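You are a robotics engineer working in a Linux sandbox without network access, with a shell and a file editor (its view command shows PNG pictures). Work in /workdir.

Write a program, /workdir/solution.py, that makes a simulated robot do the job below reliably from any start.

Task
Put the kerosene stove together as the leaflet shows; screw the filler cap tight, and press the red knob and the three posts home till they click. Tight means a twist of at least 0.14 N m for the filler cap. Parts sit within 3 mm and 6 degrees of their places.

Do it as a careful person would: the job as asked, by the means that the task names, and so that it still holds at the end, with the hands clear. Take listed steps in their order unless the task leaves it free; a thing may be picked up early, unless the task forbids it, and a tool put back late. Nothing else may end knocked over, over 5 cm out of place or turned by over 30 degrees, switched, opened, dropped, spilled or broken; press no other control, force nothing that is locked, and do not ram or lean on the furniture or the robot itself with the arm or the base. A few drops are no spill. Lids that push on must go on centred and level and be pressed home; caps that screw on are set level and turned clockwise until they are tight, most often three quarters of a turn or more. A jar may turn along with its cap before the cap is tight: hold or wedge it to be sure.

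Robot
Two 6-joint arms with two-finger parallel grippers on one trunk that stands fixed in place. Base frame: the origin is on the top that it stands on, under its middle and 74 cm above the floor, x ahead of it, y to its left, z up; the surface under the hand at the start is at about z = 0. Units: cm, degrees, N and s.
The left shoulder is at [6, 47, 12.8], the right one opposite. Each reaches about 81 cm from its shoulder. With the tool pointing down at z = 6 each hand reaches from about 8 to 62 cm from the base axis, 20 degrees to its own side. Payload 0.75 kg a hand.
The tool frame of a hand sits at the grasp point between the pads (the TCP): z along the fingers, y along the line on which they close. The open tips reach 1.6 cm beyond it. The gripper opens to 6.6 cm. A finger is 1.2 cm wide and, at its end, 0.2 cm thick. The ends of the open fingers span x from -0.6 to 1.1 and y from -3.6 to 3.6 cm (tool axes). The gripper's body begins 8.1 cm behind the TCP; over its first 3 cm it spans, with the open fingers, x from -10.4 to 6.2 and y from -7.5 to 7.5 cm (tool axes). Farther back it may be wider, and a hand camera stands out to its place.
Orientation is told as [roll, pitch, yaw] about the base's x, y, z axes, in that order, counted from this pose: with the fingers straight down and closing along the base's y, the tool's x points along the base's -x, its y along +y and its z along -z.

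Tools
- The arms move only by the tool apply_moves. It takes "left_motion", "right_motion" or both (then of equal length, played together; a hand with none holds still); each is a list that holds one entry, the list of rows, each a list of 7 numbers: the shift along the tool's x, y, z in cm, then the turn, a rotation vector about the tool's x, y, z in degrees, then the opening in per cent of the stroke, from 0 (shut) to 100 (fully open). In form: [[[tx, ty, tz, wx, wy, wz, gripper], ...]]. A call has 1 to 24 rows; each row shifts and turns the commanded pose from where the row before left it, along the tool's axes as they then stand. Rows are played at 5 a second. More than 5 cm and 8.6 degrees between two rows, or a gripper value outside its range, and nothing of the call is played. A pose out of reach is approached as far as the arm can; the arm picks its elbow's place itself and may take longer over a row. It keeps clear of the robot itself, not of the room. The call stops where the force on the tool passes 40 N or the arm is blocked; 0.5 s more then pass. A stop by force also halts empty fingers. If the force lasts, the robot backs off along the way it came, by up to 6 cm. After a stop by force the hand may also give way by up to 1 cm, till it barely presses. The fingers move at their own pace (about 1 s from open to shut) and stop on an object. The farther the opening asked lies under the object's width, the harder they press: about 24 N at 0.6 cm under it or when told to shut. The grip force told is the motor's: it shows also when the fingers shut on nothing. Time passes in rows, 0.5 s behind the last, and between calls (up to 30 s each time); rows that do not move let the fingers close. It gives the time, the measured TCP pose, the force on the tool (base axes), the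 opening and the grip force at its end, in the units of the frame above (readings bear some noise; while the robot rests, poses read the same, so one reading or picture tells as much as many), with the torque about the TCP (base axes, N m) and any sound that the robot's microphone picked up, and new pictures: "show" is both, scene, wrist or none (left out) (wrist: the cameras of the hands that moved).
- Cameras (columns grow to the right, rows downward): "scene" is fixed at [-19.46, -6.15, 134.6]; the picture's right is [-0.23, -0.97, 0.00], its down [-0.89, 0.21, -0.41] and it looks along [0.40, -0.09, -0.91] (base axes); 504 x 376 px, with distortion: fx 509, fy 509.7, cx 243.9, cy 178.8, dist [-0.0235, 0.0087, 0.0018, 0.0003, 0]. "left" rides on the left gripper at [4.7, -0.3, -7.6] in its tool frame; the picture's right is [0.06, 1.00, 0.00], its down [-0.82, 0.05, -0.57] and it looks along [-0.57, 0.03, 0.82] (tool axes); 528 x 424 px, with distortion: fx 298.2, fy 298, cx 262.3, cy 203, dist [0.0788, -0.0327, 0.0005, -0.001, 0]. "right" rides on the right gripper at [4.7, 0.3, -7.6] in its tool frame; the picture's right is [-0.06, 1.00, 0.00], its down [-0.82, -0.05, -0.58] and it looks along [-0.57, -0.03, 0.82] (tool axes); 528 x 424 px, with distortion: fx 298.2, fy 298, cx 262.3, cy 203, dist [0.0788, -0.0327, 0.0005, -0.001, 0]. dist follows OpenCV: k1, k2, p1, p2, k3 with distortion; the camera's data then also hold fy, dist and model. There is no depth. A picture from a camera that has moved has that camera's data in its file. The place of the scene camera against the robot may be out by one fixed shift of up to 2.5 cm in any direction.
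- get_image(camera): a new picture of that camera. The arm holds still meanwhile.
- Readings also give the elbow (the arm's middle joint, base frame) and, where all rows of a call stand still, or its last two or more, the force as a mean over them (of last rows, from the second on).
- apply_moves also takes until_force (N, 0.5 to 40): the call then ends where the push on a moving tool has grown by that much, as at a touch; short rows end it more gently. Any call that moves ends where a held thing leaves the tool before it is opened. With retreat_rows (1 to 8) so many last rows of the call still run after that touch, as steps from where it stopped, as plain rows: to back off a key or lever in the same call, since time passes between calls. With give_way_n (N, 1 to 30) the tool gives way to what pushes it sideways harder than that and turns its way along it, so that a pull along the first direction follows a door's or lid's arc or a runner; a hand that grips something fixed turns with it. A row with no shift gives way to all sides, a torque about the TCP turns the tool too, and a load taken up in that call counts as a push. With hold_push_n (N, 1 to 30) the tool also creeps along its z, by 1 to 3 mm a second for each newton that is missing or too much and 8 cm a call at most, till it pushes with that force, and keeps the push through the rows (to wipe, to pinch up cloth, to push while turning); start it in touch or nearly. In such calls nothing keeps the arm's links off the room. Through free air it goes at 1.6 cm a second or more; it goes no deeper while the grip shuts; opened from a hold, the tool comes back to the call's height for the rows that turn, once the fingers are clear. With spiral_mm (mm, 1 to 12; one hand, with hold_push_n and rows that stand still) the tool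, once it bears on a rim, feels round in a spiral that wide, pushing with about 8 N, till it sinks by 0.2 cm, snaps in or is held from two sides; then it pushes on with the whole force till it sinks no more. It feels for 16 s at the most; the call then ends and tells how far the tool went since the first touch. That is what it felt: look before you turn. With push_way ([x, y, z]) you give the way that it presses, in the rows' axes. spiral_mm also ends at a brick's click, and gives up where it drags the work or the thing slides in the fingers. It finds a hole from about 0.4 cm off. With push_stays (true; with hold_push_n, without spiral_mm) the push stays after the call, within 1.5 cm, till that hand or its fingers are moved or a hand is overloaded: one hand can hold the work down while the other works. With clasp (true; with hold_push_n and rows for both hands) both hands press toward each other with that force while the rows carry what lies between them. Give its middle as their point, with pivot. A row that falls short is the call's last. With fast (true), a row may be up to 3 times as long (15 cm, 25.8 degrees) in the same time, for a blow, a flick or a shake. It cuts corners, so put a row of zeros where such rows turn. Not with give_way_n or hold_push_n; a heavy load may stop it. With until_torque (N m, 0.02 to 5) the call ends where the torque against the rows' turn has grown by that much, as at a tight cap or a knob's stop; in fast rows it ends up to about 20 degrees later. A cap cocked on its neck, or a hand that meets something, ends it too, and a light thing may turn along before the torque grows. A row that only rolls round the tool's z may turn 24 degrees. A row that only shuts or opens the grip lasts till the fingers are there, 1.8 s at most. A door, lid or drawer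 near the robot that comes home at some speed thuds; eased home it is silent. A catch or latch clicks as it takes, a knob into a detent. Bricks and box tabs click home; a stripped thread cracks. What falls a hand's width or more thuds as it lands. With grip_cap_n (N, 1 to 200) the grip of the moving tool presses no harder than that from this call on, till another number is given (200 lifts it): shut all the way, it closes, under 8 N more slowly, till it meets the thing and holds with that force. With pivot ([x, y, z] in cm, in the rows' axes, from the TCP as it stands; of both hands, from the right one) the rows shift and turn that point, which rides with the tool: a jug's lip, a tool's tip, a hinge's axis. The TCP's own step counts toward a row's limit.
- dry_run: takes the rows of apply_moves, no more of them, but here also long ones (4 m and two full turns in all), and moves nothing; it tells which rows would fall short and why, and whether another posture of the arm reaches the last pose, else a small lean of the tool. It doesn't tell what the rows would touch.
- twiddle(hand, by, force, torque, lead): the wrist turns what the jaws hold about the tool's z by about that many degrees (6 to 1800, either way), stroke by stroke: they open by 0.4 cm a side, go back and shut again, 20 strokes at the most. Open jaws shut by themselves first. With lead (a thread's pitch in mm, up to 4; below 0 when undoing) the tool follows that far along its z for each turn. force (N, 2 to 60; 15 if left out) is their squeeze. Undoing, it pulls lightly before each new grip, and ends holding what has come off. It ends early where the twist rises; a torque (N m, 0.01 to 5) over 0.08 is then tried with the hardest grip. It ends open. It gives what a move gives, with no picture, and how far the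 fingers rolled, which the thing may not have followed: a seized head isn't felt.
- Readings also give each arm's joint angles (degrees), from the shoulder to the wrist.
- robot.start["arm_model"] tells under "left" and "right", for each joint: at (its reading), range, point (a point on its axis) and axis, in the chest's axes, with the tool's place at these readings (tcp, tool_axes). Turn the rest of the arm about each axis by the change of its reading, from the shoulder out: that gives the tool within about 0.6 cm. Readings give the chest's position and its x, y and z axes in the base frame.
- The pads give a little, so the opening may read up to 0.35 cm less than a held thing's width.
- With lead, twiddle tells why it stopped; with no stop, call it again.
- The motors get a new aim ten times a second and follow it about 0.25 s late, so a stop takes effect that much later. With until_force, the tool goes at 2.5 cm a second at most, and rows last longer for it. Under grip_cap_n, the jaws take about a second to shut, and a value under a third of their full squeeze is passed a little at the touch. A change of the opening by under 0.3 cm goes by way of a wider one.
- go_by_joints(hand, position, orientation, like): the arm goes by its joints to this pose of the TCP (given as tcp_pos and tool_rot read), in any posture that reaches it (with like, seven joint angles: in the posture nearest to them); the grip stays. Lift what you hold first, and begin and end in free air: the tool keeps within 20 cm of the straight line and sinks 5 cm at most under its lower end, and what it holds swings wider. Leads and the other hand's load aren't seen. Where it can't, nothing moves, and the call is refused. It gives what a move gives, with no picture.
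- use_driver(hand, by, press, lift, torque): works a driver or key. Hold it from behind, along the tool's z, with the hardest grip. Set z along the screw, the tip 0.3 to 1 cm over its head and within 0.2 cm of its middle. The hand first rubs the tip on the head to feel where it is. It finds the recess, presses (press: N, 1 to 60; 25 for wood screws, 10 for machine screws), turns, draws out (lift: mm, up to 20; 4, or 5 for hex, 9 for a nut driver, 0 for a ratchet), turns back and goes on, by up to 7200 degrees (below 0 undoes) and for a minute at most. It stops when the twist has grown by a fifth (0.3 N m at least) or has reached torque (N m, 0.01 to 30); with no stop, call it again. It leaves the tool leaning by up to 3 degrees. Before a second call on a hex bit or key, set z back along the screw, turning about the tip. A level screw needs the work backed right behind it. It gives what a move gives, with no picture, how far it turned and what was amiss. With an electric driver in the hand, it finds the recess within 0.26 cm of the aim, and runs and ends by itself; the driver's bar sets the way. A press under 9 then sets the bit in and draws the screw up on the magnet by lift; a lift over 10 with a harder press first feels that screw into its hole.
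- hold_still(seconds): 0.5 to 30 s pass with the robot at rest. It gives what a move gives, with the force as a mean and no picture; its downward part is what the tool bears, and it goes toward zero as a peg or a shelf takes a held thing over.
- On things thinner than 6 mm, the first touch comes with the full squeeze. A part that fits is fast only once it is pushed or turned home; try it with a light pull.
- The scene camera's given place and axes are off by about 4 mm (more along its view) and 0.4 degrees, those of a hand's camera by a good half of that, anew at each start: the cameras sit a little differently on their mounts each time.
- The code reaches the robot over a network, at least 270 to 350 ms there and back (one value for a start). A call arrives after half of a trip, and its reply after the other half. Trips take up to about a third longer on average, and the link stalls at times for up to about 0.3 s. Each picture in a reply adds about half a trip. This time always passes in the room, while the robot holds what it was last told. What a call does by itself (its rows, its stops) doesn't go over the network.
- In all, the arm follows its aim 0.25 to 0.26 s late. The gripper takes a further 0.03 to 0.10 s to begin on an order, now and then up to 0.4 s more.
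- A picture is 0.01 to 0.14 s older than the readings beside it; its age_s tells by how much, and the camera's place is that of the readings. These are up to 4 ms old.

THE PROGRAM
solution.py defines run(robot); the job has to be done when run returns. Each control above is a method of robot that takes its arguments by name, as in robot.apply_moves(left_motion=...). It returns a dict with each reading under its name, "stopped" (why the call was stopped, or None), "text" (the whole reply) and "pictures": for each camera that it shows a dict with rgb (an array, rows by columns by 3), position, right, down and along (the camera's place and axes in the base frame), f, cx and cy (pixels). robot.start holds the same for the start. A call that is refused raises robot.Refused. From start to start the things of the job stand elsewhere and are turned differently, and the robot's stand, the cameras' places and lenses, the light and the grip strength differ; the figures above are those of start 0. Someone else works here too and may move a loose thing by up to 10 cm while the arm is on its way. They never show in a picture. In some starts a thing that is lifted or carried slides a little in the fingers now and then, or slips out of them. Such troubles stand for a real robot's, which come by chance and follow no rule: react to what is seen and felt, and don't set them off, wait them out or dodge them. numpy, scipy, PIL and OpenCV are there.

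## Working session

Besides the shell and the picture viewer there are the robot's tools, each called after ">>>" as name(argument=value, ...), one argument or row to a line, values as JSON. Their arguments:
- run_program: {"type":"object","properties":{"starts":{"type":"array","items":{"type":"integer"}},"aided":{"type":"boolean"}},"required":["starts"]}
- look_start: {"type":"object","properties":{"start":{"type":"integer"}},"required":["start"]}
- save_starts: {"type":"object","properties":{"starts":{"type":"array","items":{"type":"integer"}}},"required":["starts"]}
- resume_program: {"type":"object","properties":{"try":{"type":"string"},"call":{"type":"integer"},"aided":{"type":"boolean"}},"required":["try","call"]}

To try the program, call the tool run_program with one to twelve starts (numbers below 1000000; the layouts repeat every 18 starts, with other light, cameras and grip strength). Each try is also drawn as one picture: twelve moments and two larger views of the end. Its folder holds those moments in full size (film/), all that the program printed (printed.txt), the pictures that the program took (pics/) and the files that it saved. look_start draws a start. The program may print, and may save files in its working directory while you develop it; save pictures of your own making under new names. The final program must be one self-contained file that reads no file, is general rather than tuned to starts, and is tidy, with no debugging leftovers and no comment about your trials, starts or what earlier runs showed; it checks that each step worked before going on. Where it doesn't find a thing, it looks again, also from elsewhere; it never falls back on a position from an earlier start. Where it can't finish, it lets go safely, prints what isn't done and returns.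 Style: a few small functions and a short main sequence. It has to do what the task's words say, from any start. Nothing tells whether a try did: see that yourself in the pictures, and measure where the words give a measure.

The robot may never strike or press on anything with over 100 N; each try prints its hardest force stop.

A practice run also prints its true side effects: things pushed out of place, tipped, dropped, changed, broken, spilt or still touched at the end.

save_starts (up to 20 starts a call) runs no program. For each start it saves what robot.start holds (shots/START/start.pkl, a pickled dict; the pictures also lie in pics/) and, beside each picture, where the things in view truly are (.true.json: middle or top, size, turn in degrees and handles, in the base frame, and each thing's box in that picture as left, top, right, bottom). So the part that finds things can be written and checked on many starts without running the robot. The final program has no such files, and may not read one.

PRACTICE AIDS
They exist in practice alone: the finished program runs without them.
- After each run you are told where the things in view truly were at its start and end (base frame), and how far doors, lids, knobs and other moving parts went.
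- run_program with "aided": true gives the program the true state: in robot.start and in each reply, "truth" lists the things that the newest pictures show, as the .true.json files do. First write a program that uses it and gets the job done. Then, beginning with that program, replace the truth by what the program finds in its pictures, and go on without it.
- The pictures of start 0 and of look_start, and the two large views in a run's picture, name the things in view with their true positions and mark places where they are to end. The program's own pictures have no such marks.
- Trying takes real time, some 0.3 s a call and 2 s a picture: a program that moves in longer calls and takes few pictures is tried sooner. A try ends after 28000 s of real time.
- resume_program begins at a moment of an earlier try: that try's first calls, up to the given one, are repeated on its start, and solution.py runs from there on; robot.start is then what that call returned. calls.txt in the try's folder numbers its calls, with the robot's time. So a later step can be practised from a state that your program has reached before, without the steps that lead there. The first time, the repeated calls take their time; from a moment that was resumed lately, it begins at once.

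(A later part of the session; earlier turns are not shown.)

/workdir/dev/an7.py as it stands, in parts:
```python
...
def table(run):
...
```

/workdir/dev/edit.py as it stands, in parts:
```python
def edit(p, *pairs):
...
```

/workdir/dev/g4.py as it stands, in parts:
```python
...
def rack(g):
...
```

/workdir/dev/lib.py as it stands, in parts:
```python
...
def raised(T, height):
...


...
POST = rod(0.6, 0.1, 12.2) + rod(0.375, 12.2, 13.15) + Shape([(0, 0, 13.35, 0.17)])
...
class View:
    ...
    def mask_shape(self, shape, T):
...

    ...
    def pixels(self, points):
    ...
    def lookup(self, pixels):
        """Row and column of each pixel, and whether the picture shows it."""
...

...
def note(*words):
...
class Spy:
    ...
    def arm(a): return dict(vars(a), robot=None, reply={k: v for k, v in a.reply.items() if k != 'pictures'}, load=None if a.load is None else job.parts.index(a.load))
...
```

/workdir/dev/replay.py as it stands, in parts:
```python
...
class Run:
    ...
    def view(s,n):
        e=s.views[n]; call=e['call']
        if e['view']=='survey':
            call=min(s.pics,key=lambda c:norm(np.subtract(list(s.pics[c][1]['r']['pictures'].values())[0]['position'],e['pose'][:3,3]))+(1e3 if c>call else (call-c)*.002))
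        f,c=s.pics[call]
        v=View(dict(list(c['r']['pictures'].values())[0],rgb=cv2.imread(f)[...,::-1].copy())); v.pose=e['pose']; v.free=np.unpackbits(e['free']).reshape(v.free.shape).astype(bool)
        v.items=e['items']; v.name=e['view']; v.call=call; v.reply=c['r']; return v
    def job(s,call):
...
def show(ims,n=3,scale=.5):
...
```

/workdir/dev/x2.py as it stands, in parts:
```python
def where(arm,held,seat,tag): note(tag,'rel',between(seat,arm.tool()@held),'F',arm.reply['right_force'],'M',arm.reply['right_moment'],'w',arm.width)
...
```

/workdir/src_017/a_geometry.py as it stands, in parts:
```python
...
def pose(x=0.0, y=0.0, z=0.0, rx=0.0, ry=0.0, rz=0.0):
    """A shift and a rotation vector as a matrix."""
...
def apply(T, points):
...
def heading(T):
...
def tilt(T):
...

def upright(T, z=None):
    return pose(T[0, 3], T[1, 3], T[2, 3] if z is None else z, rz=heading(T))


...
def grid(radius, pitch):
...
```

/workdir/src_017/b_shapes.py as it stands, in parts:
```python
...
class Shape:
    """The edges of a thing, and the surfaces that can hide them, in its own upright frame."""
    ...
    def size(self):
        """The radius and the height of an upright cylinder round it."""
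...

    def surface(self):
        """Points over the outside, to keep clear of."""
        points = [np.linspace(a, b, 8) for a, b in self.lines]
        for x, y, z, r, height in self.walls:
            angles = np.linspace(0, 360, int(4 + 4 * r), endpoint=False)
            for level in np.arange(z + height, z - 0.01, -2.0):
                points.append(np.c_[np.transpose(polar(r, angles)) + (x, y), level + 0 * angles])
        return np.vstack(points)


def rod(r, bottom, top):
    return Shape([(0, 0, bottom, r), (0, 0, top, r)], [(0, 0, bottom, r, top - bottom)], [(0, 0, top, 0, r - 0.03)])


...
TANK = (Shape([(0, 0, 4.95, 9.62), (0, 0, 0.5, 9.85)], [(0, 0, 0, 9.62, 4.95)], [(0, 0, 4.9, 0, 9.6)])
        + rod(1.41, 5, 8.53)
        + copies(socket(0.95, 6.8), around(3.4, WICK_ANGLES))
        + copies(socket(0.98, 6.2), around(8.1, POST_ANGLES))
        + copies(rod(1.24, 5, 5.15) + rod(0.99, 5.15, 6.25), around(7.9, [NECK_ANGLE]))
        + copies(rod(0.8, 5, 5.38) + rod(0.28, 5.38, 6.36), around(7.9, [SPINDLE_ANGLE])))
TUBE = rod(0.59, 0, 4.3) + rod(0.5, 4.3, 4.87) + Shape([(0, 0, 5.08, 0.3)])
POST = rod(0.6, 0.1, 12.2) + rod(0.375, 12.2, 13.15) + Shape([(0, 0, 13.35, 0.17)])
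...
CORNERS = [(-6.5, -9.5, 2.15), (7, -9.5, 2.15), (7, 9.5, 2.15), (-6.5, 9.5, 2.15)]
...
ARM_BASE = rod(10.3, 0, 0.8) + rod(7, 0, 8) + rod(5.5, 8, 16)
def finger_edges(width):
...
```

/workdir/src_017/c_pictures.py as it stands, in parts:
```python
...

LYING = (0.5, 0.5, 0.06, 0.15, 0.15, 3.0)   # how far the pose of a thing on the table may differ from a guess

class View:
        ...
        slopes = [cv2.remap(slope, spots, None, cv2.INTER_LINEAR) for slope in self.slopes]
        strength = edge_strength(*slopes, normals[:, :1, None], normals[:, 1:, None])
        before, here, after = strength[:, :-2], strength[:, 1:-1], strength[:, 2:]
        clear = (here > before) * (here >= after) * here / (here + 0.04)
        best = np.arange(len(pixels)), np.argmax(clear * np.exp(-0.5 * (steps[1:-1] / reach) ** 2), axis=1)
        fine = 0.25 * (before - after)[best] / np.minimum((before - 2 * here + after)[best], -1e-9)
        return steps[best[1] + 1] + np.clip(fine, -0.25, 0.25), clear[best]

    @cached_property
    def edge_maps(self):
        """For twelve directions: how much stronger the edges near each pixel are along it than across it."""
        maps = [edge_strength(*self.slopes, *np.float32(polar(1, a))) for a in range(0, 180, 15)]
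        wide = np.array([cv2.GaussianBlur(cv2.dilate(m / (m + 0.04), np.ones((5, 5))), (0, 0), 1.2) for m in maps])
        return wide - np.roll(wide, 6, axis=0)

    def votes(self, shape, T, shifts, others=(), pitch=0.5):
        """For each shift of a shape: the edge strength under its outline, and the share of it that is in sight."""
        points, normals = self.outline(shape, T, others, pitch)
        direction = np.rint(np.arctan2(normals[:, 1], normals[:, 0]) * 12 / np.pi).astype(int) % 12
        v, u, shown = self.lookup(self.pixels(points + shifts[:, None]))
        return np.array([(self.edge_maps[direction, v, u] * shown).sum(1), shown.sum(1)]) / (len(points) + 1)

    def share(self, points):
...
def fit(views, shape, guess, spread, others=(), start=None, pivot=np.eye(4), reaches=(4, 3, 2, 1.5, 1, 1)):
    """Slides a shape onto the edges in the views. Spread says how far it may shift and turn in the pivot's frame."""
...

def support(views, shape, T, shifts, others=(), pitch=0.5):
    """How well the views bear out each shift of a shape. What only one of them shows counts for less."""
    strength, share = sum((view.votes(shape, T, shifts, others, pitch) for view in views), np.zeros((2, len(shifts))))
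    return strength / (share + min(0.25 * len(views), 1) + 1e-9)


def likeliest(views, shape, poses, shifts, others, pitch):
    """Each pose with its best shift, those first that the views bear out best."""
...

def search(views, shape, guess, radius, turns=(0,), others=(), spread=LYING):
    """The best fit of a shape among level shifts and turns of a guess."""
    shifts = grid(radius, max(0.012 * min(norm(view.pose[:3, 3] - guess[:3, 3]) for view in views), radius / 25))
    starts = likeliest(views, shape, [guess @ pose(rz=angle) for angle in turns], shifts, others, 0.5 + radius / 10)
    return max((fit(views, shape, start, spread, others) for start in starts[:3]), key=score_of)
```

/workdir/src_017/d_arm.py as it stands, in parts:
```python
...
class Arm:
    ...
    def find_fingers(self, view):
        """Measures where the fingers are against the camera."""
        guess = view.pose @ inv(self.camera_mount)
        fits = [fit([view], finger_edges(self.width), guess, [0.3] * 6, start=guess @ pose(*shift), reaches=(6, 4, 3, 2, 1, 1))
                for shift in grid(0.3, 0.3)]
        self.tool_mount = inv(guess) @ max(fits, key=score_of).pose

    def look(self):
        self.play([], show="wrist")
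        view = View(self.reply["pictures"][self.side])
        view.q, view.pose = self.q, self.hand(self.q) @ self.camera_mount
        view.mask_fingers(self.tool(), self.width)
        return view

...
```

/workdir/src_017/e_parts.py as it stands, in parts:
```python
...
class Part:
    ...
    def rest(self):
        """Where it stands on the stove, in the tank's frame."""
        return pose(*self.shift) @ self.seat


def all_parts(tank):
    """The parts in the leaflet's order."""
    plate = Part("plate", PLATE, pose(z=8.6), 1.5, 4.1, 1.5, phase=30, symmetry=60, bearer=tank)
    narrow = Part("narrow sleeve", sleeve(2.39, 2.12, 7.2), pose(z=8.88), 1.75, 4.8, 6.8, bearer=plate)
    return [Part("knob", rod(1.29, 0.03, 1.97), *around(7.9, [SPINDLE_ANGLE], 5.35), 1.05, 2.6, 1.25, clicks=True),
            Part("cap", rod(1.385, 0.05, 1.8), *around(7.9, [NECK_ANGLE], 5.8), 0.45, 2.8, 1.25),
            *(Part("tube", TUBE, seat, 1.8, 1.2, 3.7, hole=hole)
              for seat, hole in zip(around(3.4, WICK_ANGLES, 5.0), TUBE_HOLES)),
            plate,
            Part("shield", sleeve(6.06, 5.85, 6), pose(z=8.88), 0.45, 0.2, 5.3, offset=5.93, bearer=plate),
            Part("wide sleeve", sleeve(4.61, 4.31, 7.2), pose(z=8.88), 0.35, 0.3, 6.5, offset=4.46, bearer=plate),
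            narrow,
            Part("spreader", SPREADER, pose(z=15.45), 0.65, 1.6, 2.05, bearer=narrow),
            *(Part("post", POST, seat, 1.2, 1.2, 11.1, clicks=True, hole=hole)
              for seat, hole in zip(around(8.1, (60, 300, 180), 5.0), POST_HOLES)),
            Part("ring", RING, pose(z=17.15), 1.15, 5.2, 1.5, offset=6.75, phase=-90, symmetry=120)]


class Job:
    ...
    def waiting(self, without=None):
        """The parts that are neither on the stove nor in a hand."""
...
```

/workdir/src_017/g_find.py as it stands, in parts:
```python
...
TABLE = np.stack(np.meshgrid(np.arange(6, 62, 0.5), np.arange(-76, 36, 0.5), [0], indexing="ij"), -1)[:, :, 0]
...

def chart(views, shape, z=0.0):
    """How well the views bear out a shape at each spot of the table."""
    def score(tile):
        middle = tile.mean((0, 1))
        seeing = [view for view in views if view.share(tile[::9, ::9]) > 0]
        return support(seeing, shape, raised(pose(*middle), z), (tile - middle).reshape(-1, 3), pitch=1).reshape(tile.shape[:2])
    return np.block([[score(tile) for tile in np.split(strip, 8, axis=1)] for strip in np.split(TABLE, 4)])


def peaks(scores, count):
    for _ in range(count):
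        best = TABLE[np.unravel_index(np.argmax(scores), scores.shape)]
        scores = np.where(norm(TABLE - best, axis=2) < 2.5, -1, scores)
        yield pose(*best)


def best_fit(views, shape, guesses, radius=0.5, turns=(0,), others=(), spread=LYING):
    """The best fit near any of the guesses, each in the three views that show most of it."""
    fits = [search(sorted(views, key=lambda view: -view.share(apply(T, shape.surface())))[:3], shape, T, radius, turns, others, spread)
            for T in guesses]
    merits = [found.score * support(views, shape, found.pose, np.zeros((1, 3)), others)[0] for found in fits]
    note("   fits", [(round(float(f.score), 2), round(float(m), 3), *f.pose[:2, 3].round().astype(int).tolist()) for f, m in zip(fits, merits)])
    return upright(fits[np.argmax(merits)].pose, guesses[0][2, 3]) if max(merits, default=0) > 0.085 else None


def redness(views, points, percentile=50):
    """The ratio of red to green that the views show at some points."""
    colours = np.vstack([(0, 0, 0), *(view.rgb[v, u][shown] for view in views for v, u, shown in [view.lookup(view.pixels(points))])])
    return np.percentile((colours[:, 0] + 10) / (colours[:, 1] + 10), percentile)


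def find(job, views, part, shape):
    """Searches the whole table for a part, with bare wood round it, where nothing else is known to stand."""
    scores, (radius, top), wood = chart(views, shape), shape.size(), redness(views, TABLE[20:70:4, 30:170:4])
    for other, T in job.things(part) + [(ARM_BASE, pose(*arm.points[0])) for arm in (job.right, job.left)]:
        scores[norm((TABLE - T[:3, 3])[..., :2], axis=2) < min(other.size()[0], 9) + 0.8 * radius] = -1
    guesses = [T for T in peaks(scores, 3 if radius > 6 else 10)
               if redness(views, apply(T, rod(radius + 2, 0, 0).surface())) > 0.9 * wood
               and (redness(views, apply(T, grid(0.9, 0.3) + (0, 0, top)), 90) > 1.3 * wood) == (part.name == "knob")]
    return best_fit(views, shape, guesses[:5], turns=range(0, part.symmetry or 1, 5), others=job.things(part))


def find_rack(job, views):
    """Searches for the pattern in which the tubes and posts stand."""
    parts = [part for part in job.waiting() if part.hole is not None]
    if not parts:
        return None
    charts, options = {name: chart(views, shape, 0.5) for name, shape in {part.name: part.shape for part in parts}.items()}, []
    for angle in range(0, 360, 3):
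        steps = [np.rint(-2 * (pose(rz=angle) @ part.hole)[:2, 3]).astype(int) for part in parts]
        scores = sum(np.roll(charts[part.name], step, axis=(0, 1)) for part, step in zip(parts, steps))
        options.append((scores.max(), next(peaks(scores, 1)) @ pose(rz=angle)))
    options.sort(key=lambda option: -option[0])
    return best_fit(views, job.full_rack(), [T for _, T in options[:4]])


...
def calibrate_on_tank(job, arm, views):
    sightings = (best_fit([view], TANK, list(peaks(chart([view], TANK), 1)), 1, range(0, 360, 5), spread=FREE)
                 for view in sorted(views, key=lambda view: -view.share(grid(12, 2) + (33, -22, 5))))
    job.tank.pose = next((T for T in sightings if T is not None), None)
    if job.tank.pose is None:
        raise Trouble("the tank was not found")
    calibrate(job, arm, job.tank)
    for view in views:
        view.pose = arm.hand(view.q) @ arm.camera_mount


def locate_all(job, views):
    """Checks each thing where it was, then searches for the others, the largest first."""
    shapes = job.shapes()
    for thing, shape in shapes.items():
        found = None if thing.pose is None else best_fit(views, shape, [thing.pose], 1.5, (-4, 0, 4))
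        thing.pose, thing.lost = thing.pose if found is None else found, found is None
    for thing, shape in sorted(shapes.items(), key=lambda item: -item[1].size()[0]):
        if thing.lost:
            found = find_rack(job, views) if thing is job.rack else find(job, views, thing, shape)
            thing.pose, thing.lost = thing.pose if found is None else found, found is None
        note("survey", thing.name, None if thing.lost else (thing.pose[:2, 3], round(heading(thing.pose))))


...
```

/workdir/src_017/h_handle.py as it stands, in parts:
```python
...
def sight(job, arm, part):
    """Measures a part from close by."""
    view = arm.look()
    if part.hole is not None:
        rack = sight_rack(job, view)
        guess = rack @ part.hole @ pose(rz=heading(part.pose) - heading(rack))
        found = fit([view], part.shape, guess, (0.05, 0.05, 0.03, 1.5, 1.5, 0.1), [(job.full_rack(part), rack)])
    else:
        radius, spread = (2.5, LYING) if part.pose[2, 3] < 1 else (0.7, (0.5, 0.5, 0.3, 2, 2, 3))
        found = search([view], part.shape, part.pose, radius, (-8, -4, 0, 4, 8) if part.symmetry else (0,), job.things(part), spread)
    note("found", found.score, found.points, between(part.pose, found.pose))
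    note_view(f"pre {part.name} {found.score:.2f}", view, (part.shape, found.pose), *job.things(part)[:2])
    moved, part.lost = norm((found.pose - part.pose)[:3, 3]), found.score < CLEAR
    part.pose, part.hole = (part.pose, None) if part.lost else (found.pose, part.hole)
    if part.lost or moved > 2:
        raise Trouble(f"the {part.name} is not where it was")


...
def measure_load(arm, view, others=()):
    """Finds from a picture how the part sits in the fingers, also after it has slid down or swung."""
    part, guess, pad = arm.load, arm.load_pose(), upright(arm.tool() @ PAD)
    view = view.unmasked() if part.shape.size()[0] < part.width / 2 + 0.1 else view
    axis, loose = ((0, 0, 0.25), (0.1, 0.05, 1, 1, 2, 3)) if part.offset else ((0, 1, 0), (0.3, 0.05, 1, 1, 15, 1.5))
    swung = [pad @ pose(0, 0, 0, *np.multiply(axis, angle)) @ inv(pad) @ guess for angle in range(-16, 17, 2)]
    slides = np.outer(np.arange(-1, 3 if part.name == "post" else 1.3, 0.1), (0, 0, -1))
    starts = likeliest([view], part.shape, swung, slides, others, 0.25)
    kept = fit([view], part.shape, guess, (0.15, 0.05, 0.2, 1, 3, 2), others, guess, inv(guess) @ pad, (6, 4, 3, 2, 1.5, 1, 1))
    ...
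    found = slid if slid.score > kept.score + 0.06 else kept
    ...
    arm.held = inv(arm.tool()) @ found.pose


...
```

View /workdir/v/a.png

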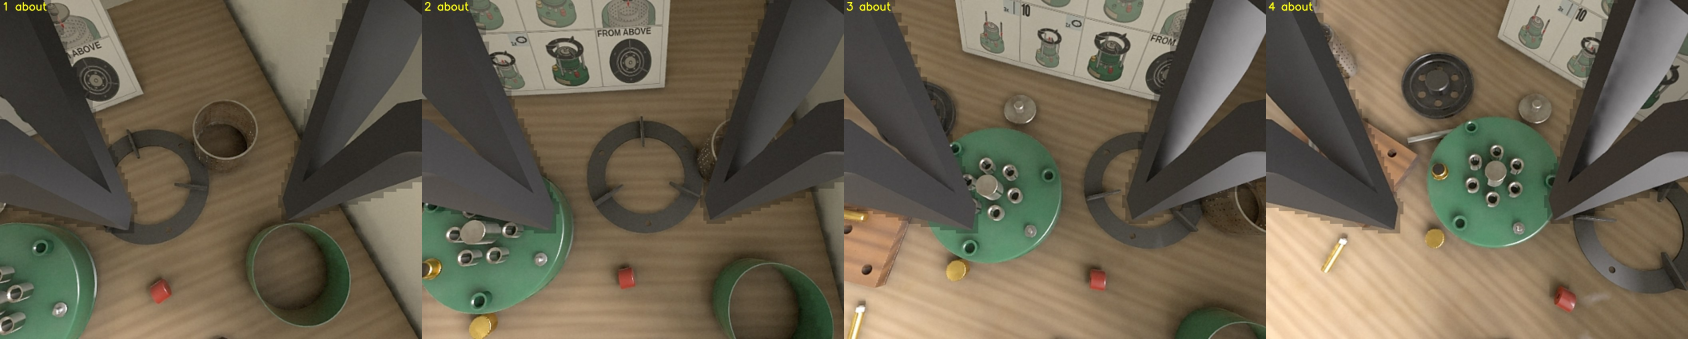

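```bash
cd /workdir; sed -i "s/if e\['view'\]=='survey':/if e['view'] in ('survey','about'):/" dev/replay.py
python3 - <<'EOF'
import sys; sys.path.insert(0,'dev')
from edit import edit
edit('a_geometry.py',
('''def upright(T''','''def lies(T):
    return 45 < tilt(T) < 135


def upright(T'''))
edit('b_shapes.py',
('''    def surface(self):''','''    def footing(self, lying):
        """A frame of the shape whose z points up: at its foot where it stands, in its middle where it lies."""
        return pose(z=self.size()[1] / 2, ry=-90) if lying else np.eye(4)

    def on_side(self, angle):
        return pose(z=self.size()[0], rz=angle) @ inv(self.footing(True))

    def surface(self):'''),
('''    return Shape([(0, 0, bottom, r), (0, 0, top, r)], [(0, 0, bottom, r, top - bottom)], [(0, 0, top, 0, r - 0.03)])''',
 '''    return Shape([(0, 0, bottom, r), (0, 0, top, r)], [(0, 0, bottom, r, top - bottom)],
                 [(0, 0, z, 0, r - 0.03) for z in (bottom, top)])'''),
('''TUBE = rod(''','''KNOB = rod(1.29, 0.03, 1.97) + Shape([(0, 0, 0.03, 0.35)])
CAP = rod(1.385, 0.05, 1.8) + Shape([(0, 0, 0.05, 1.08)])
TUBE = rod('''))
edit('c_pictures.py',
('LYING = (0.5, 0.5, 0.06, 0.15, 0.15, 3.0)   # how','AT_REST = (0.5, 0.5, 0.06, 0.15, 0.15, 3.0)     # how'),
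(('def support(','def support('),'''def refit(views, shape, guess, spread, others=(), **options):
    """The best fit from starts all round a guess: a single one may settle on the wrong side of a rim."""
    return max((fit(views, shape, guess, spread, others, pose(*shift) @ guess, **options) for shift in grid(0.3, 0.3)), key=score_of)


'''),
(('def search(',None),'''def search(views, shape, guess, radius, turns=(0,), others=(), spread=AT_REST):
    """The best fit of a shape among level shifts and turns of a guess."""
    shifts = grid(radius, max(0.012 * min(norm(view.pose[:3, 3] - guess[:3, 3]) for view in views), radius / 25))
    up = shape.footing(lies(guess))
    starts = likeliest(views, shape, [guess @ up @ pose(rz=angle) @ inv(up) for angle in turns], shifts, others, 0.5 + radius / 10)
    return max((fit(views, shape, start, spread, others, pivot=up) for start in starts[:3]), key=score_of)


'''))
edit('d_arm.py',
(('        fits = [fit([view], finger_edges','    def look('),'''        self.tool_mount = inv(guess) @ refit([view], finger_edges(self.width), guess, [0.3] * 6, reaches=(6, 4, 3, 2, 1, 1)).pose

'''))
edit('e_parts.py',
('Part("knob", rod(1.29, 0.03, 1.97),','Part("knob", KNOB,'),
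('Part("cap", rod(1.385, 0.05, 1.8),','Part("cap", CAP,'),
('''        return pose(*self.shift) @ self.seat
''','''        return pose(*self.shift) @ self.seat

    def slim(self):
        """Whether the fingers span the whole of it. Such a part can come to lie on its side."""
        return self.shape.size()[0] < self.width / 2 + 0.1
'''))
edit('g_find.py',
(('def chart(','def peaks('),'''def chart(views, shape, rest=np.eye(4), ground=TABLE):
    """How well the views bear out a shape that rests on each spot of the ground."""
    def score(tile):
        middle = tile.mean((0, 1))
        seeing = [view for view in views if view.share(tile[::9, ::9]) > 0]
        return support(seeing, shape, pose(*middle) @ rest, (tile - middle).reshape(-1, 3), pitch=1).reshape(tile.shape[:2])
    return np.block([[score(tile) for tile in np.split(strip, 8, axis=1)] for strip in np.split(ground, 4)])


'''),
(('def peaks(','def redness('),'''def peaks(scores, count):
    """The row and column of the best spots of a chart."""
    for _ in range(count):
        best = np.unravel_index(np.argmax(scores), scores.shape)
        scores = np.where(norm(TABLE - TABLE[best], axis=2) < 2.5, -1, scores)
        yield best


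def best_spot(scores):
    return pose(*TABLE[next(peaks(scores, 1))])


def best_fit(views, shape, guesses, radius=0.5, turns=(0,), others=(), spread=AT_REST):
    """The best fit near any of the guesses, each in the three views that show most of it."""
    best, least = None, 0.085
    for guess in guesses:
        seeing = sorted(views, key=lambda view: -view.share(apply(guess, shape.surface())))[:3]
        found, up = search(seeing, shape, guess, radius, turns, others, spread), shape.footing(lies(guess))
        merit = found.score * support(views, shape, found.pose, np.zeros((1, 3)), others)[0]
        note("   fit", found.score, round(float(merit), 3), (found.pose @ up)[:3, 3], round(heading(found.pose @ up)), lies(guess))
        if merit > least:
            best, least = upright(found.pose @ up, (guess @ up)[2, 3]) @ inv(up), merit
    return best


'''),
(('def find(','def find_rack('),'''def ground_of(job):
    """The spots of the table, raised where the rack's board is."""
    local = apply(inv(job.rack.pose), TABLE)
    board = ((local > CORNERS[0]) & (local < CORNERS[2]))[..., :2].all(-1)
    return TABLE + board[..., None] * (0, 0, CORNERS[0][2])


def candidates(job, views, part, shape, rests, ground):
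    """The likeliest poses of a part, with bare wood round it, where nothing else is known to stand."""
    charts, (radius, top) = np.array([chart(views, shape, rest, ground) for rest in rests]), shape.size()
    scores, wood = charts.max(0), redness(views, TABLE[20:70:4, 30:170:4])
    things = job.things(part) + [(ARM_BASE, pose(*arm.points[0])) for arm in (job.right, job.left)]
    if ground is not TABLE:
        things = [(other, T) for other, T in things if T is not job.rack.pose]
        things += [(other.shape, job.rack.pose @ other.hole) for other in job.waiting(part) if other.hole is not None]
    for other, T in things:
        scores[norm((TABLE - T[:3, 3])[..., :2], axis=2) < min(other.size()[0], 9) + 0.8 * radius] = -1
    guesses = []
    for spot in peaks(scores, 3 if radius > 6 else 10):
        T = pose(*ground[spot]) @ rests[np.argmax(charts[(..., *spot)])]
        red = redness(views, apply(T, grid(0.9, 0.3) + (0, 0, top)), 90) > 1.3 * wood
        if redness(views, ground[spot] + rod(radius + 2, 0, 0).surface()) > 0.9 * wood and red == (part.name == "knob"):
            guesses.append(T)
    return guesses[:5]


def find(job, views, part, shape):
    """Searches the whole table for a part. One that has been handled may have fallen over, also on the rack."""
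    fallen = part.failures and part.slim()
    ground = ground_of(job) if fallen and not job.rack.lost else TABLE
    guesses = candidates(job, views, part, shape, [np.eye(4)], ground)
    if fallen:
        rests = [shape.on_side(angle) for angle in np.arange(0, 180, min(70 / shape.size()[1], 15))]
        guesses += candidates(job, views, part, shape, rests, ground)
    if part.failures and part.pose is not None:
        guesses.append(part.pose)
    return best_fit(views, shape, guesses, turns=range(0, part.symmetry or 1, 5), others=job.things(part))


'''),
('chart(views, shape, 0.5) for name','chart(views, shape, pose(z=0.5)) for name'),
('next(peaks(scores, 1)) @ pose(rz=angle)','best_spot(scores) @ pose(rz=angle)'),
('list(peaks(chart([view], TANK), 1))','[best_spot(chart([view], TANK))]'),
('found = None if thing.pose is None else best_fit','found = None if thing.pose is None or thing.failures else best_fit'),
)
edit('h_handle.py',('(2.5, LYING)','(2.5, AT_REST)'),('if part.shape.size()[0] < part.width / 2 + 0.1 else view','if part.slim() else view'))
EOF
python3 build.py lib
cat > dev/t23.py <<'EOF'
import sys; sys.path.insert(0,'/workdir/dev')
from replay import *
import time
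def nn(*a): print('    ',*[round(float(w),2) if isinstance(w,(float,np.floating)) and abs(w)>.3 else w for w in a])
lib.note=nn
for name,src in (('021_start0','019_start0'),('025_start2','019_start2'),('026_start6','019_start6'),('027_start4','019_start4')):
    if sys.argv[1:] and name[:3] not in sys.argv[1:]: continue
    r=Run(name); views=[r.view(n) for n in r.views][:11]; job=r.job(1)
    truth={}
    for f,e in r.pics.values():
        for t in e['r']['truth']: truth[(t['name'],round(t['centre'][0]),round(t['centre'][1]))]=t
    for k,nm in ((0,'knob'),(1,'cap'),(2,'tube'),(13,'post')):
        part=job.parts[k]; part.failures=1
        print(name,nm,[(*t['centre'],t['tilt']) for t in truth.values() if nm in t['name'] and (abs(t['centre'][2]-3.1)>.1)])
        t0=time.time(); T=find(job,views,part,part.shape); print('  ->',None if T is None else ((T@part.shape.footing(lies(T)))[:3,3],lies(T)),round(time.time()-t0),'s')
EOF
python3 dev/t23.py 021 026
```

```text
021_start0 knob []
        fit 0.63 0.38 [ 23.92 -35.39  -0.  ] 0 False
        fit 0.31 0.1 [ 24.13 -35.41   1.29] 165 True
  -> (array([ 23.92, -35.39,   0.  ]), np.False_) 6 s
021_start0 cap []
        fit 0.65 0.37 [ 21.11 -18.76   0.  ] 0 False
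        fit 0.35 0.076 [30.1  13.19  2.15] 0 False
        fit 0.10215427169332497 -0.003 [ 18.51 -52.09   0.  ] 0 False
        fit 0.27893619198463715 0.045 [ 57.89 -31.08   0.  ] 0 False
        fit 0.31 0.063 [ 43.38 -53.14  -0.  ] 0 False
        fit 0.13156906810044625 0.004 [ 19.59 -51.56   1.38] 135 True
        fit 0.2851228867129835 0.057 [29.11  8.5   3.53] 165 True
        fit 0.0 -0.0 [ 18.48 -53.02   1.39] 135 True
        fit 0.36 0.093 [23.66 14.86  3.54] 150 True
        fit 0.24464794247496344 0.061 [20.8  10.04  3.54] 151 True
  -> (array([ 21.11, -18.76,   0.  ]), np.False_) 6 s
021_start0 tube [(24.6, 13.3, 4.8, 0), (18.1, 2.4, 4.8, 0), (25.9, 8.9, 2.8, 90), (23.8, -0.5, 2.8, 90)]
        fit 0.5 0.146 [17.41  2.88  2.15] 0 False
        fit 0.36 0.066 [17.35  6.42  2.15] 0 False
        fit 0.1602413833550277 -0.0 [ 19.54 -53.57  -0.  ] 0 False
        fit 0.37 0.072 [18.94 11.05  2.15] 0 False
        fit 0.5 0.115 [23.58 13.89  2.15] 0 False
        fit 0.0 0.0 [ 17.5  -51.     0.59] 138 True
        fit 0.1674686638536761 0.033 [ 31.81 -44.48   0.59] 28 True
        fit 0.162516584331306 0.029 [ 31.01 -42.06   0.59] 27 True
        fit 0.17161581873135318 0.03 [10.29 25.48  0.59] 0 True
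        fit 0.33 0.073 [11.52 29.47  0.59] 0 True
  -> (array([17.41,  2.88,  2.15]), np.False_) 11 s
021_start0 post [(34.2, -0.5, 0.6, 90), (27.5, 5.8, 7.1, 11), (29.4, -2.7, 6.7, 0)]
        fit 0.49 0.116 [28.64 -2.05  0.  ] 0 False
        fit 0.24848612712773255 0.01 [ 20.   -53.03   0.  ] 0 False
        fit 0.17348827743311718 0.034 [14.99 12.44 -0.  ] 0 False
        fit 0.17409985001086228 0.032 [39.61  2.48 -0.  ] 0 False
        fit 0.1706803595297161 0.032 [13.59 10.11 -0.  ] 0 False
        fit 0.09430093649316411 0.004 [ 33.82 -64.94   0.6 ] 136 True
        fit 0.2563501294614082 0.055 [55.06 -7.91  0.6 ] 119 True
        fit 0.13775212909912646 0.026 [ 21.51 -38.88   0.6 ] 57 True
        fit 0.1857785151240348 0.024 [ 19.44 -65.45   0.6 ] 152 True
        fit 0.23376673288643424 0.074 [ 46.5  -65.52   0.6 ] 173 True
  -> (array([28.64, -2.05,  0.  ]), np.False_) 27 s
026_start6 knob []
        fit 0.38 0.158 [ 25.09 -45.38   0.  ] 0 False
        fit 0.47 0.156 [ 25.18 -45.38   1.3 ] 104 True
  -> (array([ 25.09, -45.38,   0.  ]), np.False_) 6 s
026_start6 cap [(20.9, -25.9, 0.9, 0)]
        fit 0.66 0.37 [ 20.57 -25.71  -0.  ] 0 False
        fit 0.29597620014115356 0.066 [20.83  1.21  2.15] 0 False
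        fit 0.2868490868487349 0.052 [24.1  24.28  0.01] 0 False
        fit 0.1740320417698657 0.038 [ 27.7  -38.27   0.  ] 0 False
        fit 0.31 0.097 [ 31.6  -12.41   1.39] 59 True
        fit 0.2410889377011636 0.036 [  8.03 -74.52   1.38] 135 True
        fit 0.2122845389905154 0.054 [ 28.55 -64.5    1.38] 165 True
        fit 0.19641993072692754 0.01 [ 26.47 -67.96   1.38] 165 True
        fit 0.28636555371091804 0.075 [29.57 -9.7   1.38] 0 True
  -> (array([ 20.57, -25.71,   0.  ]), np.False_) 7 s
026_start6 tube [(10.3, 0.8, 0.6, 90), (10.5, -15.2, 0.6, 90), (18.5, 0.2, 2.8, 90), (24.1, -8.7, 2.8, 90)]
        fit 0.17945314872756882 0.014 [ 25.38 -68.46   0.  ] 0 False
        fit 0.36 0.061 [ 26.7  -12.03   2.15] 0 False
        fit 0.18229876911583182 0.013 [ 10.01 -74.57   0.  ] 0 False
        fit 0.26834405041836495 0.049 [ 27.36 -62.99   0.  ] 0 False
        fit 0.32 0.048 [ 27.03 -65.55   0.  ] 0 False
        fit 0.09032756064161733 -0.005 [ 26.58 -69.53   0.59] 152 True
        fit 0.11744734227130708 0.006 [ 28.02 -38.4    0.59] 55 True
        fit 0.18278123693305218 0.025 [ 24.73 -36.33   0.59] 42 True
        fit 0.2631370272737258 0.068 [ 24.65 -45.32   0.59] 13 True
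        fit 0.2858375941122707 0.071 [23.96 24.54  0.59] 0 True
  -> None 12 s
026_start6 post [(21.1, -2.2, 2.8, 90), (27.6, -7.2, 7.1, 11), (35.6, -16.5, 0.6, 90)]
        fit 0.3 0.075 [ 27.38 -63.07   0.  ] 0 False
        fit 0.32 0.039 [ 26.74 -12.02   2.15] 0 False
        fit 0.31 0.065 [ 57.71 -53.46   0.  ] 0 False
        fit 0.15572777496145243 0.029 [16.39  7.96 -0.  ] 0 False
        fit 0.08845869539593655 0.003 [ 17.06 -74.55   0.  ] 0 False
        fit 0.12146785395178969 0.002 [ 29.78 -72.04   0.6 ] 146 True
        fit 0.19773892340702626 0.008 [ 28.87 -72.97   0.6 ] 141 True
        fit 0.13095761506919473 0.019 [ 25.17 -41.27   0.6 ] 57 True
        fit 0.25291677068049084 0.056 [ 10.68 -21.78   0.6 ] 84 True
        fit 0.14178426208244652 0.026 [ 22.55 -39.38   0.6 ] 57 True
  -> None 32 s
```

```bash
cd /workdir; cat > dev/t24.py <<'EOF'
import sys; sys.path.insert(0,'/workdir/dev')
from replay import *
ims=[]
for name in ('021_start0','026_start6'):
    r=Run(name); views=[r.view(n) for n in r.views][:11]; job=r.job(1); ground=ground_of(job)
    for shape in (TUBE,POST):
        rests=[shape.on_side(a) for a in np.arange(0,180,min(70/shape.size()[1],15))]
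        ch=np.array([chart(views,shape,T,ground) for T in rests]).max(0)
        im=cv2.applyColorMap(np.clip(ch*600,0,255).astype(np.uint8)[::-1,::-1],cv2.COLORMAP_INFERNO); im=cv2.resize(im,None,fx=3,fy=3,interpolation=cv2.INTER_NEAREST)
        for f,e in r.pics.values():
            for t in e['r']['truth']:
                if t['tilt']>60 and ('tube' if shape is TUBE else 'post') in t['name']:
                    x,y=t['centre'][:2]; cv2.circle(im,(int((35.5-y)*6),int((61.5-x)*6)),14,(0,255,0),1)
        ims.append(im); print(ch.max())
show(ims,2,1)
EOF
python3 dev/t24.py
```

```text
0.37292303845576363
0.34391484041027004
0.3407467643751601
0.29896678051399034
```

View /workdir/v/a.png

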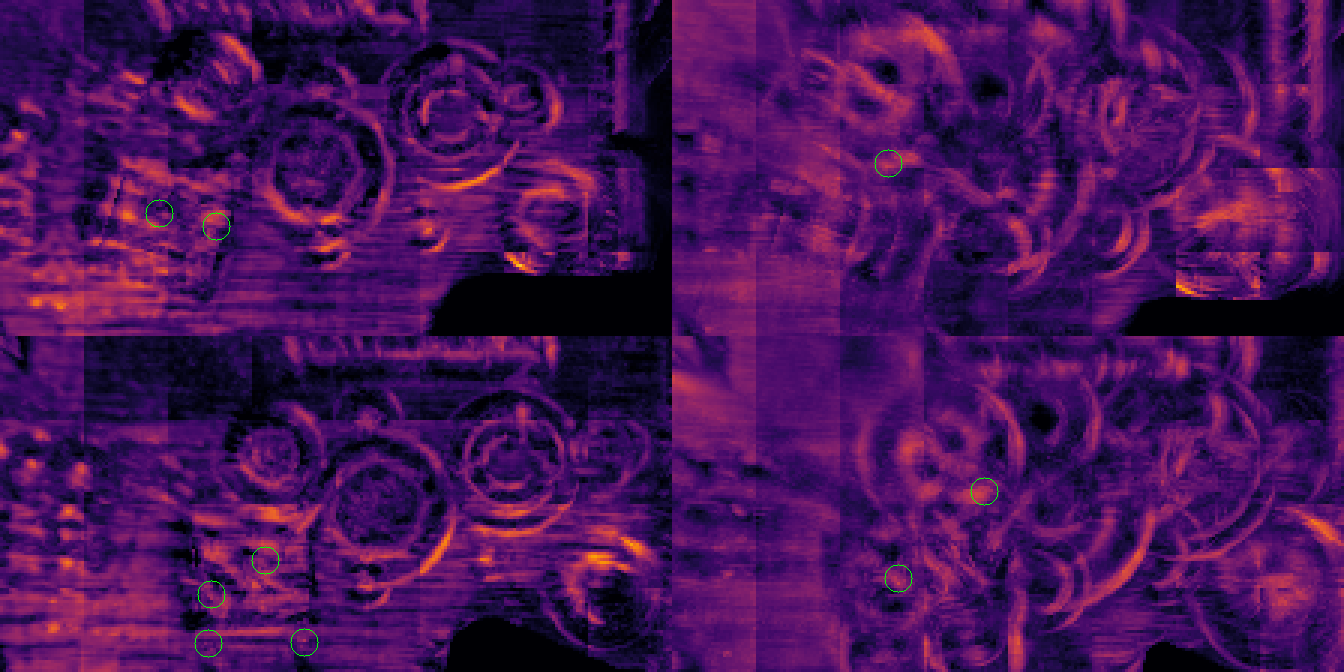

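```bash
cd /workdir; cat > dev/t25.py <<'EOF'
import sys; sys.path.insert(0,'/workdir/dev')
from replay import *
import time
def odd(v):
    if not hasattr(v,'odd'):
        a=cv2.GaussianBlur(np.log(v.rgb.astype(np.float32)+10),(0,0),1)-np.log(cv2.medianBlur(v.rgb,31).astype(np.float32)+10)
        m=norm(a-a.mean(-1,keepdims=True),axis=-1); v.odd=m*m/(m*m+0.08**2)
    return v.odd
def chart2(views,shape,rest,ground):
    axis=apply(rest,np.outer(np.linspace(0.05,.95,9),(0,0,shape.size()[1])))
    P=ground[:,:,None]+axis; s=n=0
    for v in views:
        r,c,shown=v.lookup(v.pixels(P)); s=s+odd(v)[r,c]*shown; n=n+shown
    return (s/(n+0.7)).mean(-1)
ims=[]
for name in sys.argv[1:]:
    r=Run(name); views=[r.view(n) for n in r.views][:11]; job=r.job(1); ground=ground_of(job)
    for v in views:
        for p in job.parts:
            if p.hole is not None: v.mask_shape(p.shape,job.rack.pose@p.hole)
    for shape in (TUBE,POST):
        t0=time.time()
        rests=[shape.on_side(a) for a in np.arange(0,180,min(70/shape.size()[1],15))]
        ch=np.array([chart2(views,shape,T,ground) for T in rests]).max(0)
        im=cv2.applyColorMap(np.clip(ch*330,0,255).astype(np.uint8)[::-1,::-1],cv2.COLORMAP_INFERNO); im=cv2.resize(im,None,fx=3,fy=3,interpolation=cv2.INTER_NEAREST)
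        for f,e in r.pics.values():
            for t in e['r']['truth']:
                if t['tilt']>60 and ('tube' if shape is TUBE else 'post') in t['name']:
                    x,y=t['centre'][:2]; cv2.circle(im,(int((35.5-y)*6),int((61.5-x)*6)),14,(0,255,0),1)
        ims.append(im); print(ch.max(),time.time()-t0)
show(ims,2,1)
EOF
python3 dev/t25.py 021_start0 026_start6 025_start2
```

```text
0.7931984795464408 3.1178085803985596
0.7231437490994144 7.420852422714233
0.8258603376719454 2.3749711513519287
0.7986061510039624 5.188114643096924
0.8014563205081158 2.206573963165283
0.7558559088817818 4.947113990783691
```

View /workdir/v/a.png

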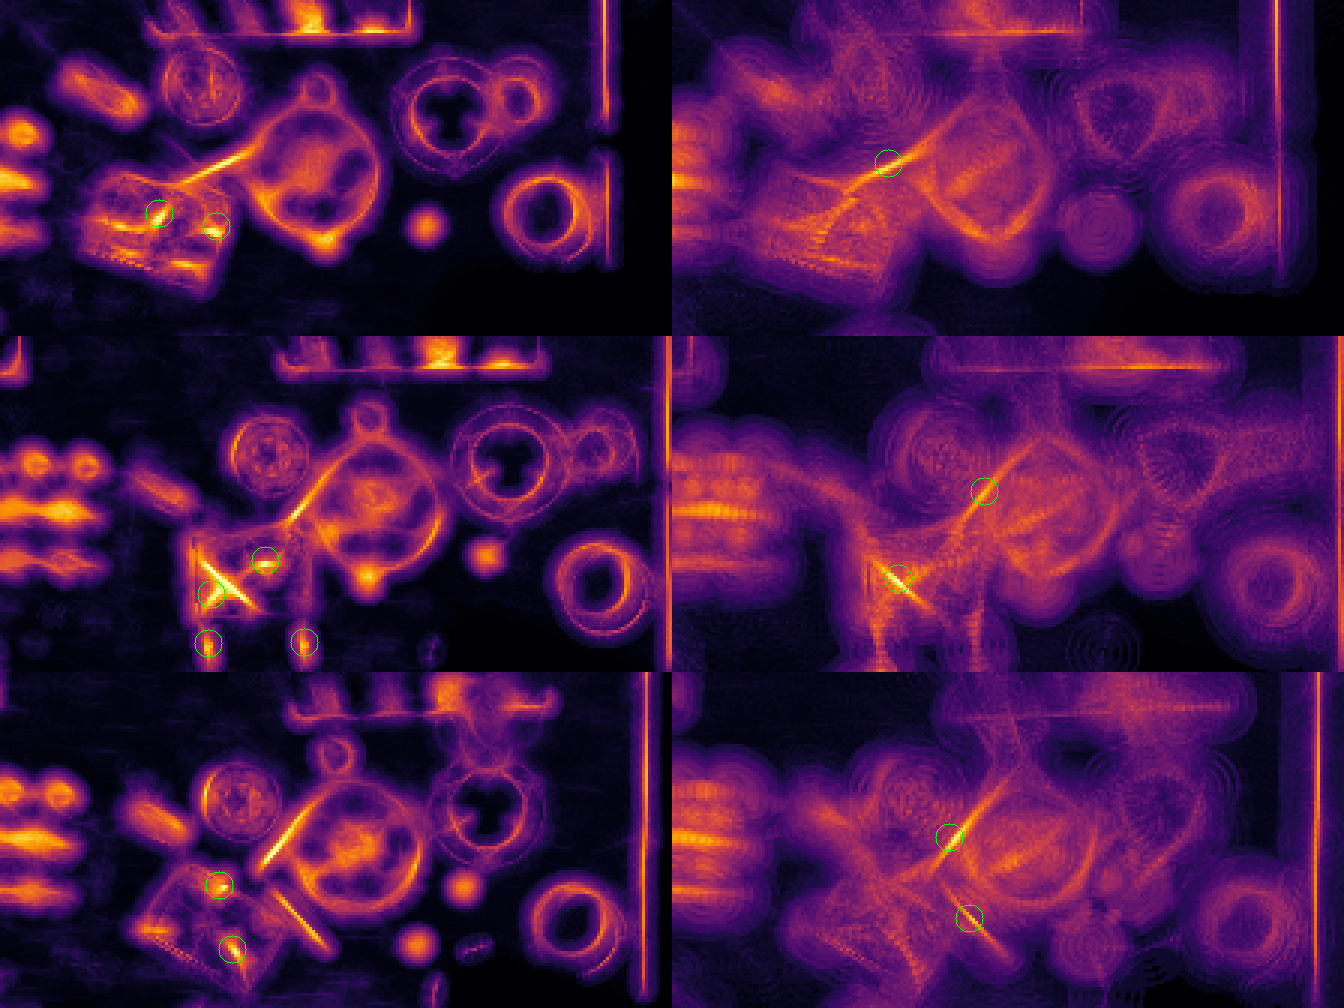

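```bash
cd /workdir
python3 - <<'EOF'
import sys; sys.path.insert(0,'dev')
from edit import edit
edit('c_pictures.py',
('''    def votes(self''','''    @cached_property
    def tints(self):
        """How far the hue of each pixel stands out from its surroundings, from 0 to 1."""
        ratio = cv2.GaussianBlur(np.log(self.rgb + 10.0), (0, 0), 1) - np.log(cv2.medianBlur(self.rgb, 31) + 10.0)
        return ratio.var(-1) / (ratio.var(-1) + 0.002)

    def votes(self'''))
edit('g_find.py',
(('def chart(','def peaks('),'''def chart(views, shape, z=0.0):
    """How well the edges in the views bear out a shape at each spot of the table."""
    def score(tile):
        middle = tile.mean((0, 1))
        seeing = [view for view in views if view.share(tile[::9, ::9]) > 0]
        return support(seeing, shape, raised(pose(*middle), z), (tile - middle).reshape(-1, 3), pitch=1).reshape(tile.shape[:2])
    return np.block([[score(tile) for tile in np.split(strip, 8, axis=1)] for strip in np.split(TABLE, 4)])


def tint_chart(views, shape, rest, ground):
    """How far the axis of a slim shape stands out by its hue, where it rests on each spot of the ground."""
    axis = ground[:, :, None] + apply(rest, np.outer(np.linspace(0.05, 0.95, 9), (0, 0, shape.size()[1])))
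    tint, count = np.sum([(view.tints[v, u] * shown, shown) for view in views for v, u, shown in [view.lookup(view.pixels(axis))]], 0)
    return (tint / (count + 0.7)).mean(-1)


'''),
('chart(views, shape, pose(z=0.5)) for name','chart(views, shape, 0.5) for name'),
(('def ground_of(','def find_rack('),'''def candidates(views, part, things, charts, rests, ground):
    """The likeliest poses on the charts of some rests, with bare wood round them, where nothing else is known to stand."""
    scores, (radius, top), wood = np.max(charts, 0), part.shape.size(), redness(views, TABLE[20:70:4, 30:170:4])
    for other, T in things:
        scores[norm((TABLE - T[:3, 3])[..., :2], axis=2) < min(other.size()[0], 9) + 0.8 * radius] = -1
    guesses = []
    for spot in peaks(scores, 3 if radius > 6 else 10):
        T = pose(*ground[spot]) @ rests[np.argmax([scores[spot] for scores in charts])]
        red = redness(views, apply(T, grid(0.9, 0.3) + (0, 0, top)), 90) > 1.3 * wood
        if redness(views, ground[spot] + rod(radius + 2, 0, 0).surface()) > 0.9 * wood and red == (part.name == "knob"):
            guesses.append(T)
    return guesses[:5]


def fallen_candidates(job, views, part):
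    """Where a slim part may stand or lie after a fall, on the table or on the rack's board."""
    local = apply(inv(job.rack.pose), TABLE)
    ground = TABLE + ((local > CORNERS[0]) & (local < CORNERS[2]))[..., :2].all(-1, keepdims=True) * (0, 0, CORNERS[0][2])
    rests = [np.eye(4)] + [part.shape.on_side(angle) for angle in np.arange(0, 180, min(70 / part.shape.size()[1], 15))]
    things = [thing for thing in job.things(part) if thing[1] is not job.rack.pose]
    things += [(other.shape, job.rack.pose @ other.hole) for other in job.waiting(part) if other.hole is not None]
    return candidates(views, part, things, [tint_chart(views, part.shape, rest, ground) for rest in rests], rests, ground)


def find(job, views, part, shape):
    """Searches the whole table for a part."""
    bases = [(ARM_BASE, pose(*arm.points[0])) for arm in (job.right, job.left)]
    guesses = candidates(views, part, job.things(part) + bases, [chart(views, shape)], [np.eye(4)], TABLE)
    if part.failures and part.pose is not None:
        guesses.append(part.pose)
    if part.failures and part.slim() and not job.rack.lost:
        guesses += fallen_candidates(job, views, part)
    return best_fit(views, shape, guesses, turns=range(0, part.symmetry or 1, 5), others=job.things(part))


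'''))
EOF
python3 build.py lib; sed -i "s/def nn(\*a): print/def nn(*a):\n  if a[2]>0.07: print/" dev/t23.py; python3 dev/t23.py | cut -c1-150
```

```text
021_start0 knob []
        fit 0.63 0.38 [ 23.92 -35.39  -0.  ] 0 False
        fit 0.63 0.38 [ 23.91 -35.39  -0.  ] 0 False
  -> (array([ 23.91, -35.39,   0.  ]), np.False_) 4 s
021_start0 cap []
        fit 0.65 0.37 [ 21.11 -18.76   0.  ] 0 False
        fit 0.48 0.238 [ 21.38 -18.51   0.  ] 0 False
  -> (array([ 21.11, -18.76,   0.  ]), np.False_) 4 s
021_start0 tube [(24.6, 13.3, 4.8, 0), (18.1, 2.4, 4.8, 0), (25.9, 8.9, 2.8, 90), (23.8, -0.5, 2.8, 90)]
        fit 0.5 0.115 [23.58 13.89  2.15] 0 False
        fit 0.5 0.147 [17.4   2.87  2.15] 0 False
        fit 0.44 0.083 [23.19  0.4   2.74] 81 True
        fit 0.41 0.091 [24.17  9.42  2.74] 151 True
  -> (array([17.4 ,  2.87,  2.15]), np.False_) 4 s
021_start0 post [(34.2, -0.5, 0.6, 90), (27.5, 5.8, 7.1, 11), (29.4, -2.7, 6.7, 0)]
        fit 0.49 0.116 [28.64 -2.05  0.  ] 0 False
        fit 0.39 0.095 [33.37  0.42  0.6 ] 117 True
        fit 0.32 0.075 [34.83 -2.16  0.59] 116 True
        fit 0.49 0.116 [28.64 -2.05  0.  ] 0 False
  -> (array([28.64, -2.05,  0.  ]), np.False_) 9 s
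025_start2 knob []
        fit 0.63 0.35 [ 25.72 -41.72  -0.  ] 0 False
        fit 0.63 0.35 [ 25.72 -41.72  -0.  ] 0 False
  -> (array([ 25.72, -41.72,   0.  ]), np.False_) 4 s
025_start2 cap []
        fit 0.41 0.215 [ 16.41 -33.35  -0.  ] 0 False
        fit 0.51 0.3 [ 16.29 -33.86   0.  ] 0 False
  -> (array([ 16.29, -33.86,   0.  ]), np.False_) 3 s
025_start2 tube [(-1.5, -15.7, 0.6, 90), (25.9, -1.1, 2.8, 90), (15.2, -3.3, 2.8, 90)]
  -> None 4 s
025_start2 post [(20.5, -14.0, 0.6, 90), (22.9, -2.8, 7.2, 0), (33.9, -10.8, 0.6, 90)]
        fit 0.37 0.077 [ 33.93 -11.46   0.59] 141 True
        fit 0.37 0.071 [ 20.19 -14.45   0.61] 43 True
        fit 0.35 0.106 [ 32.57 -10.21   0.6 ] 140 True
  -> (array([ 32.57, -10.21,   0.6 ]), np.True_) 8 s
026_start6 knob []
        fit 0.38 0.158 [ 25.09 -45.38   0.  ] 0 False
        fit 0.38 0.14 [ 25.6  -44.99   0.  ] 0 False
  -> (array([ 25.09, -45.38,   0.  ]), np.False_) 4 s
026_start6 cap [(20.9, -25.9, 0.9, 0)]
        fit 0.66 0.37 [ 20.57 -25.71  -0.  ] 0 False
        fit 0.68 0.38 [ 20.58 -25.69   0.01] 0 False
  -> (array([ 20.58, -25.69,   0.  ]), np.False_) 3 s
026_start6 tube [(10.3, 0.8, 0.6, 90), (10.5, -15.2, 0.6, 90), (18.5, 0.2, 2.8, 90), (24.1, -8.7, 2.8, 90)]
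        fit 0.49 0.12 [23.63 -8.42  2.74] 96 True
  -> (array([23.63, -8.42,  2.74]), np.True_) 4 s
026_start6 post [(21.1, -2.2, 2.8, 90), (27.6, -7.2, 7.1, 11), (35.6, -16.5, 0.6, 90)]
        fit 0.3 0.075 [ 27.38 -63.07   0.  ] 0 False
        fit 0.55 0.161 [20.65 -1.79  2.76] 49 True
        fit 0.49 0.126 [21.87 -0.4   2.75] 49 True
        fit 0.4 0.072 [18.67 -4.03  2.75] 49 True
        fit 0.47 0.11 [ 35.13 -16.16   0.6 ] 140 True
  -> (array([20.65, -1.79,  2.75]), np.True_) 8 s
027_start4 knob [(23.4, -50.3, 1.0, 180)]
        fit 0.67 0.31 [ 23.17 -49.93   0.01] 0 False
  -> (array([ 23.17, -49.93,   0.  ]), np.False_) 4 s
027_start4 cap [(17.7, -17.2, 0.9, 0)]
        fit 0.59 0.277 [ 17.25 -17.06   0.  ] 0 False
        fit 0.36 0.123 [26.44 10.93 -0.  ] 0 False
  -> (array([ 17.25, -17.06,   0.  ]), np.False_) 4 s
027_start4 tube [(23.5, 9.4, 4.8, 0), (19.6, -4.4, 2.8, 90), (23.8, 27.9, 0.6, 90), (26.0, -7.0, 0.6, 90)]
        fit 0.48 0.108 [22.84  9.63  2.15] 0 False
  -> (array([22.84,  9.63,  2.15]), np.False_) 4 s
027_start4 post [(32.9, -2.8, 0.6, 90), (22.0, 3.2, 7.2, 7), (36.1, -8.0, 0.6, 90)]
        fit 0.41 0.121 [32.28 -2.18  0.6 ] 134 True
        fit 0.41 0.102 [ 60.99 -65.61   0.6 ] 1 True
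        fit 0.4 0.101 [ 58.88 -65.64   0.6 ] 0 True
        fit 0.42 0.095 [ 55.1  -65.66   0.6 ] 0 True
        fit 0.3 0.073 [30.41 -0.03  0.61] 133 True
  -> (array([32.28, -2.18,  0.6 ]), np.True_) 8 s
```

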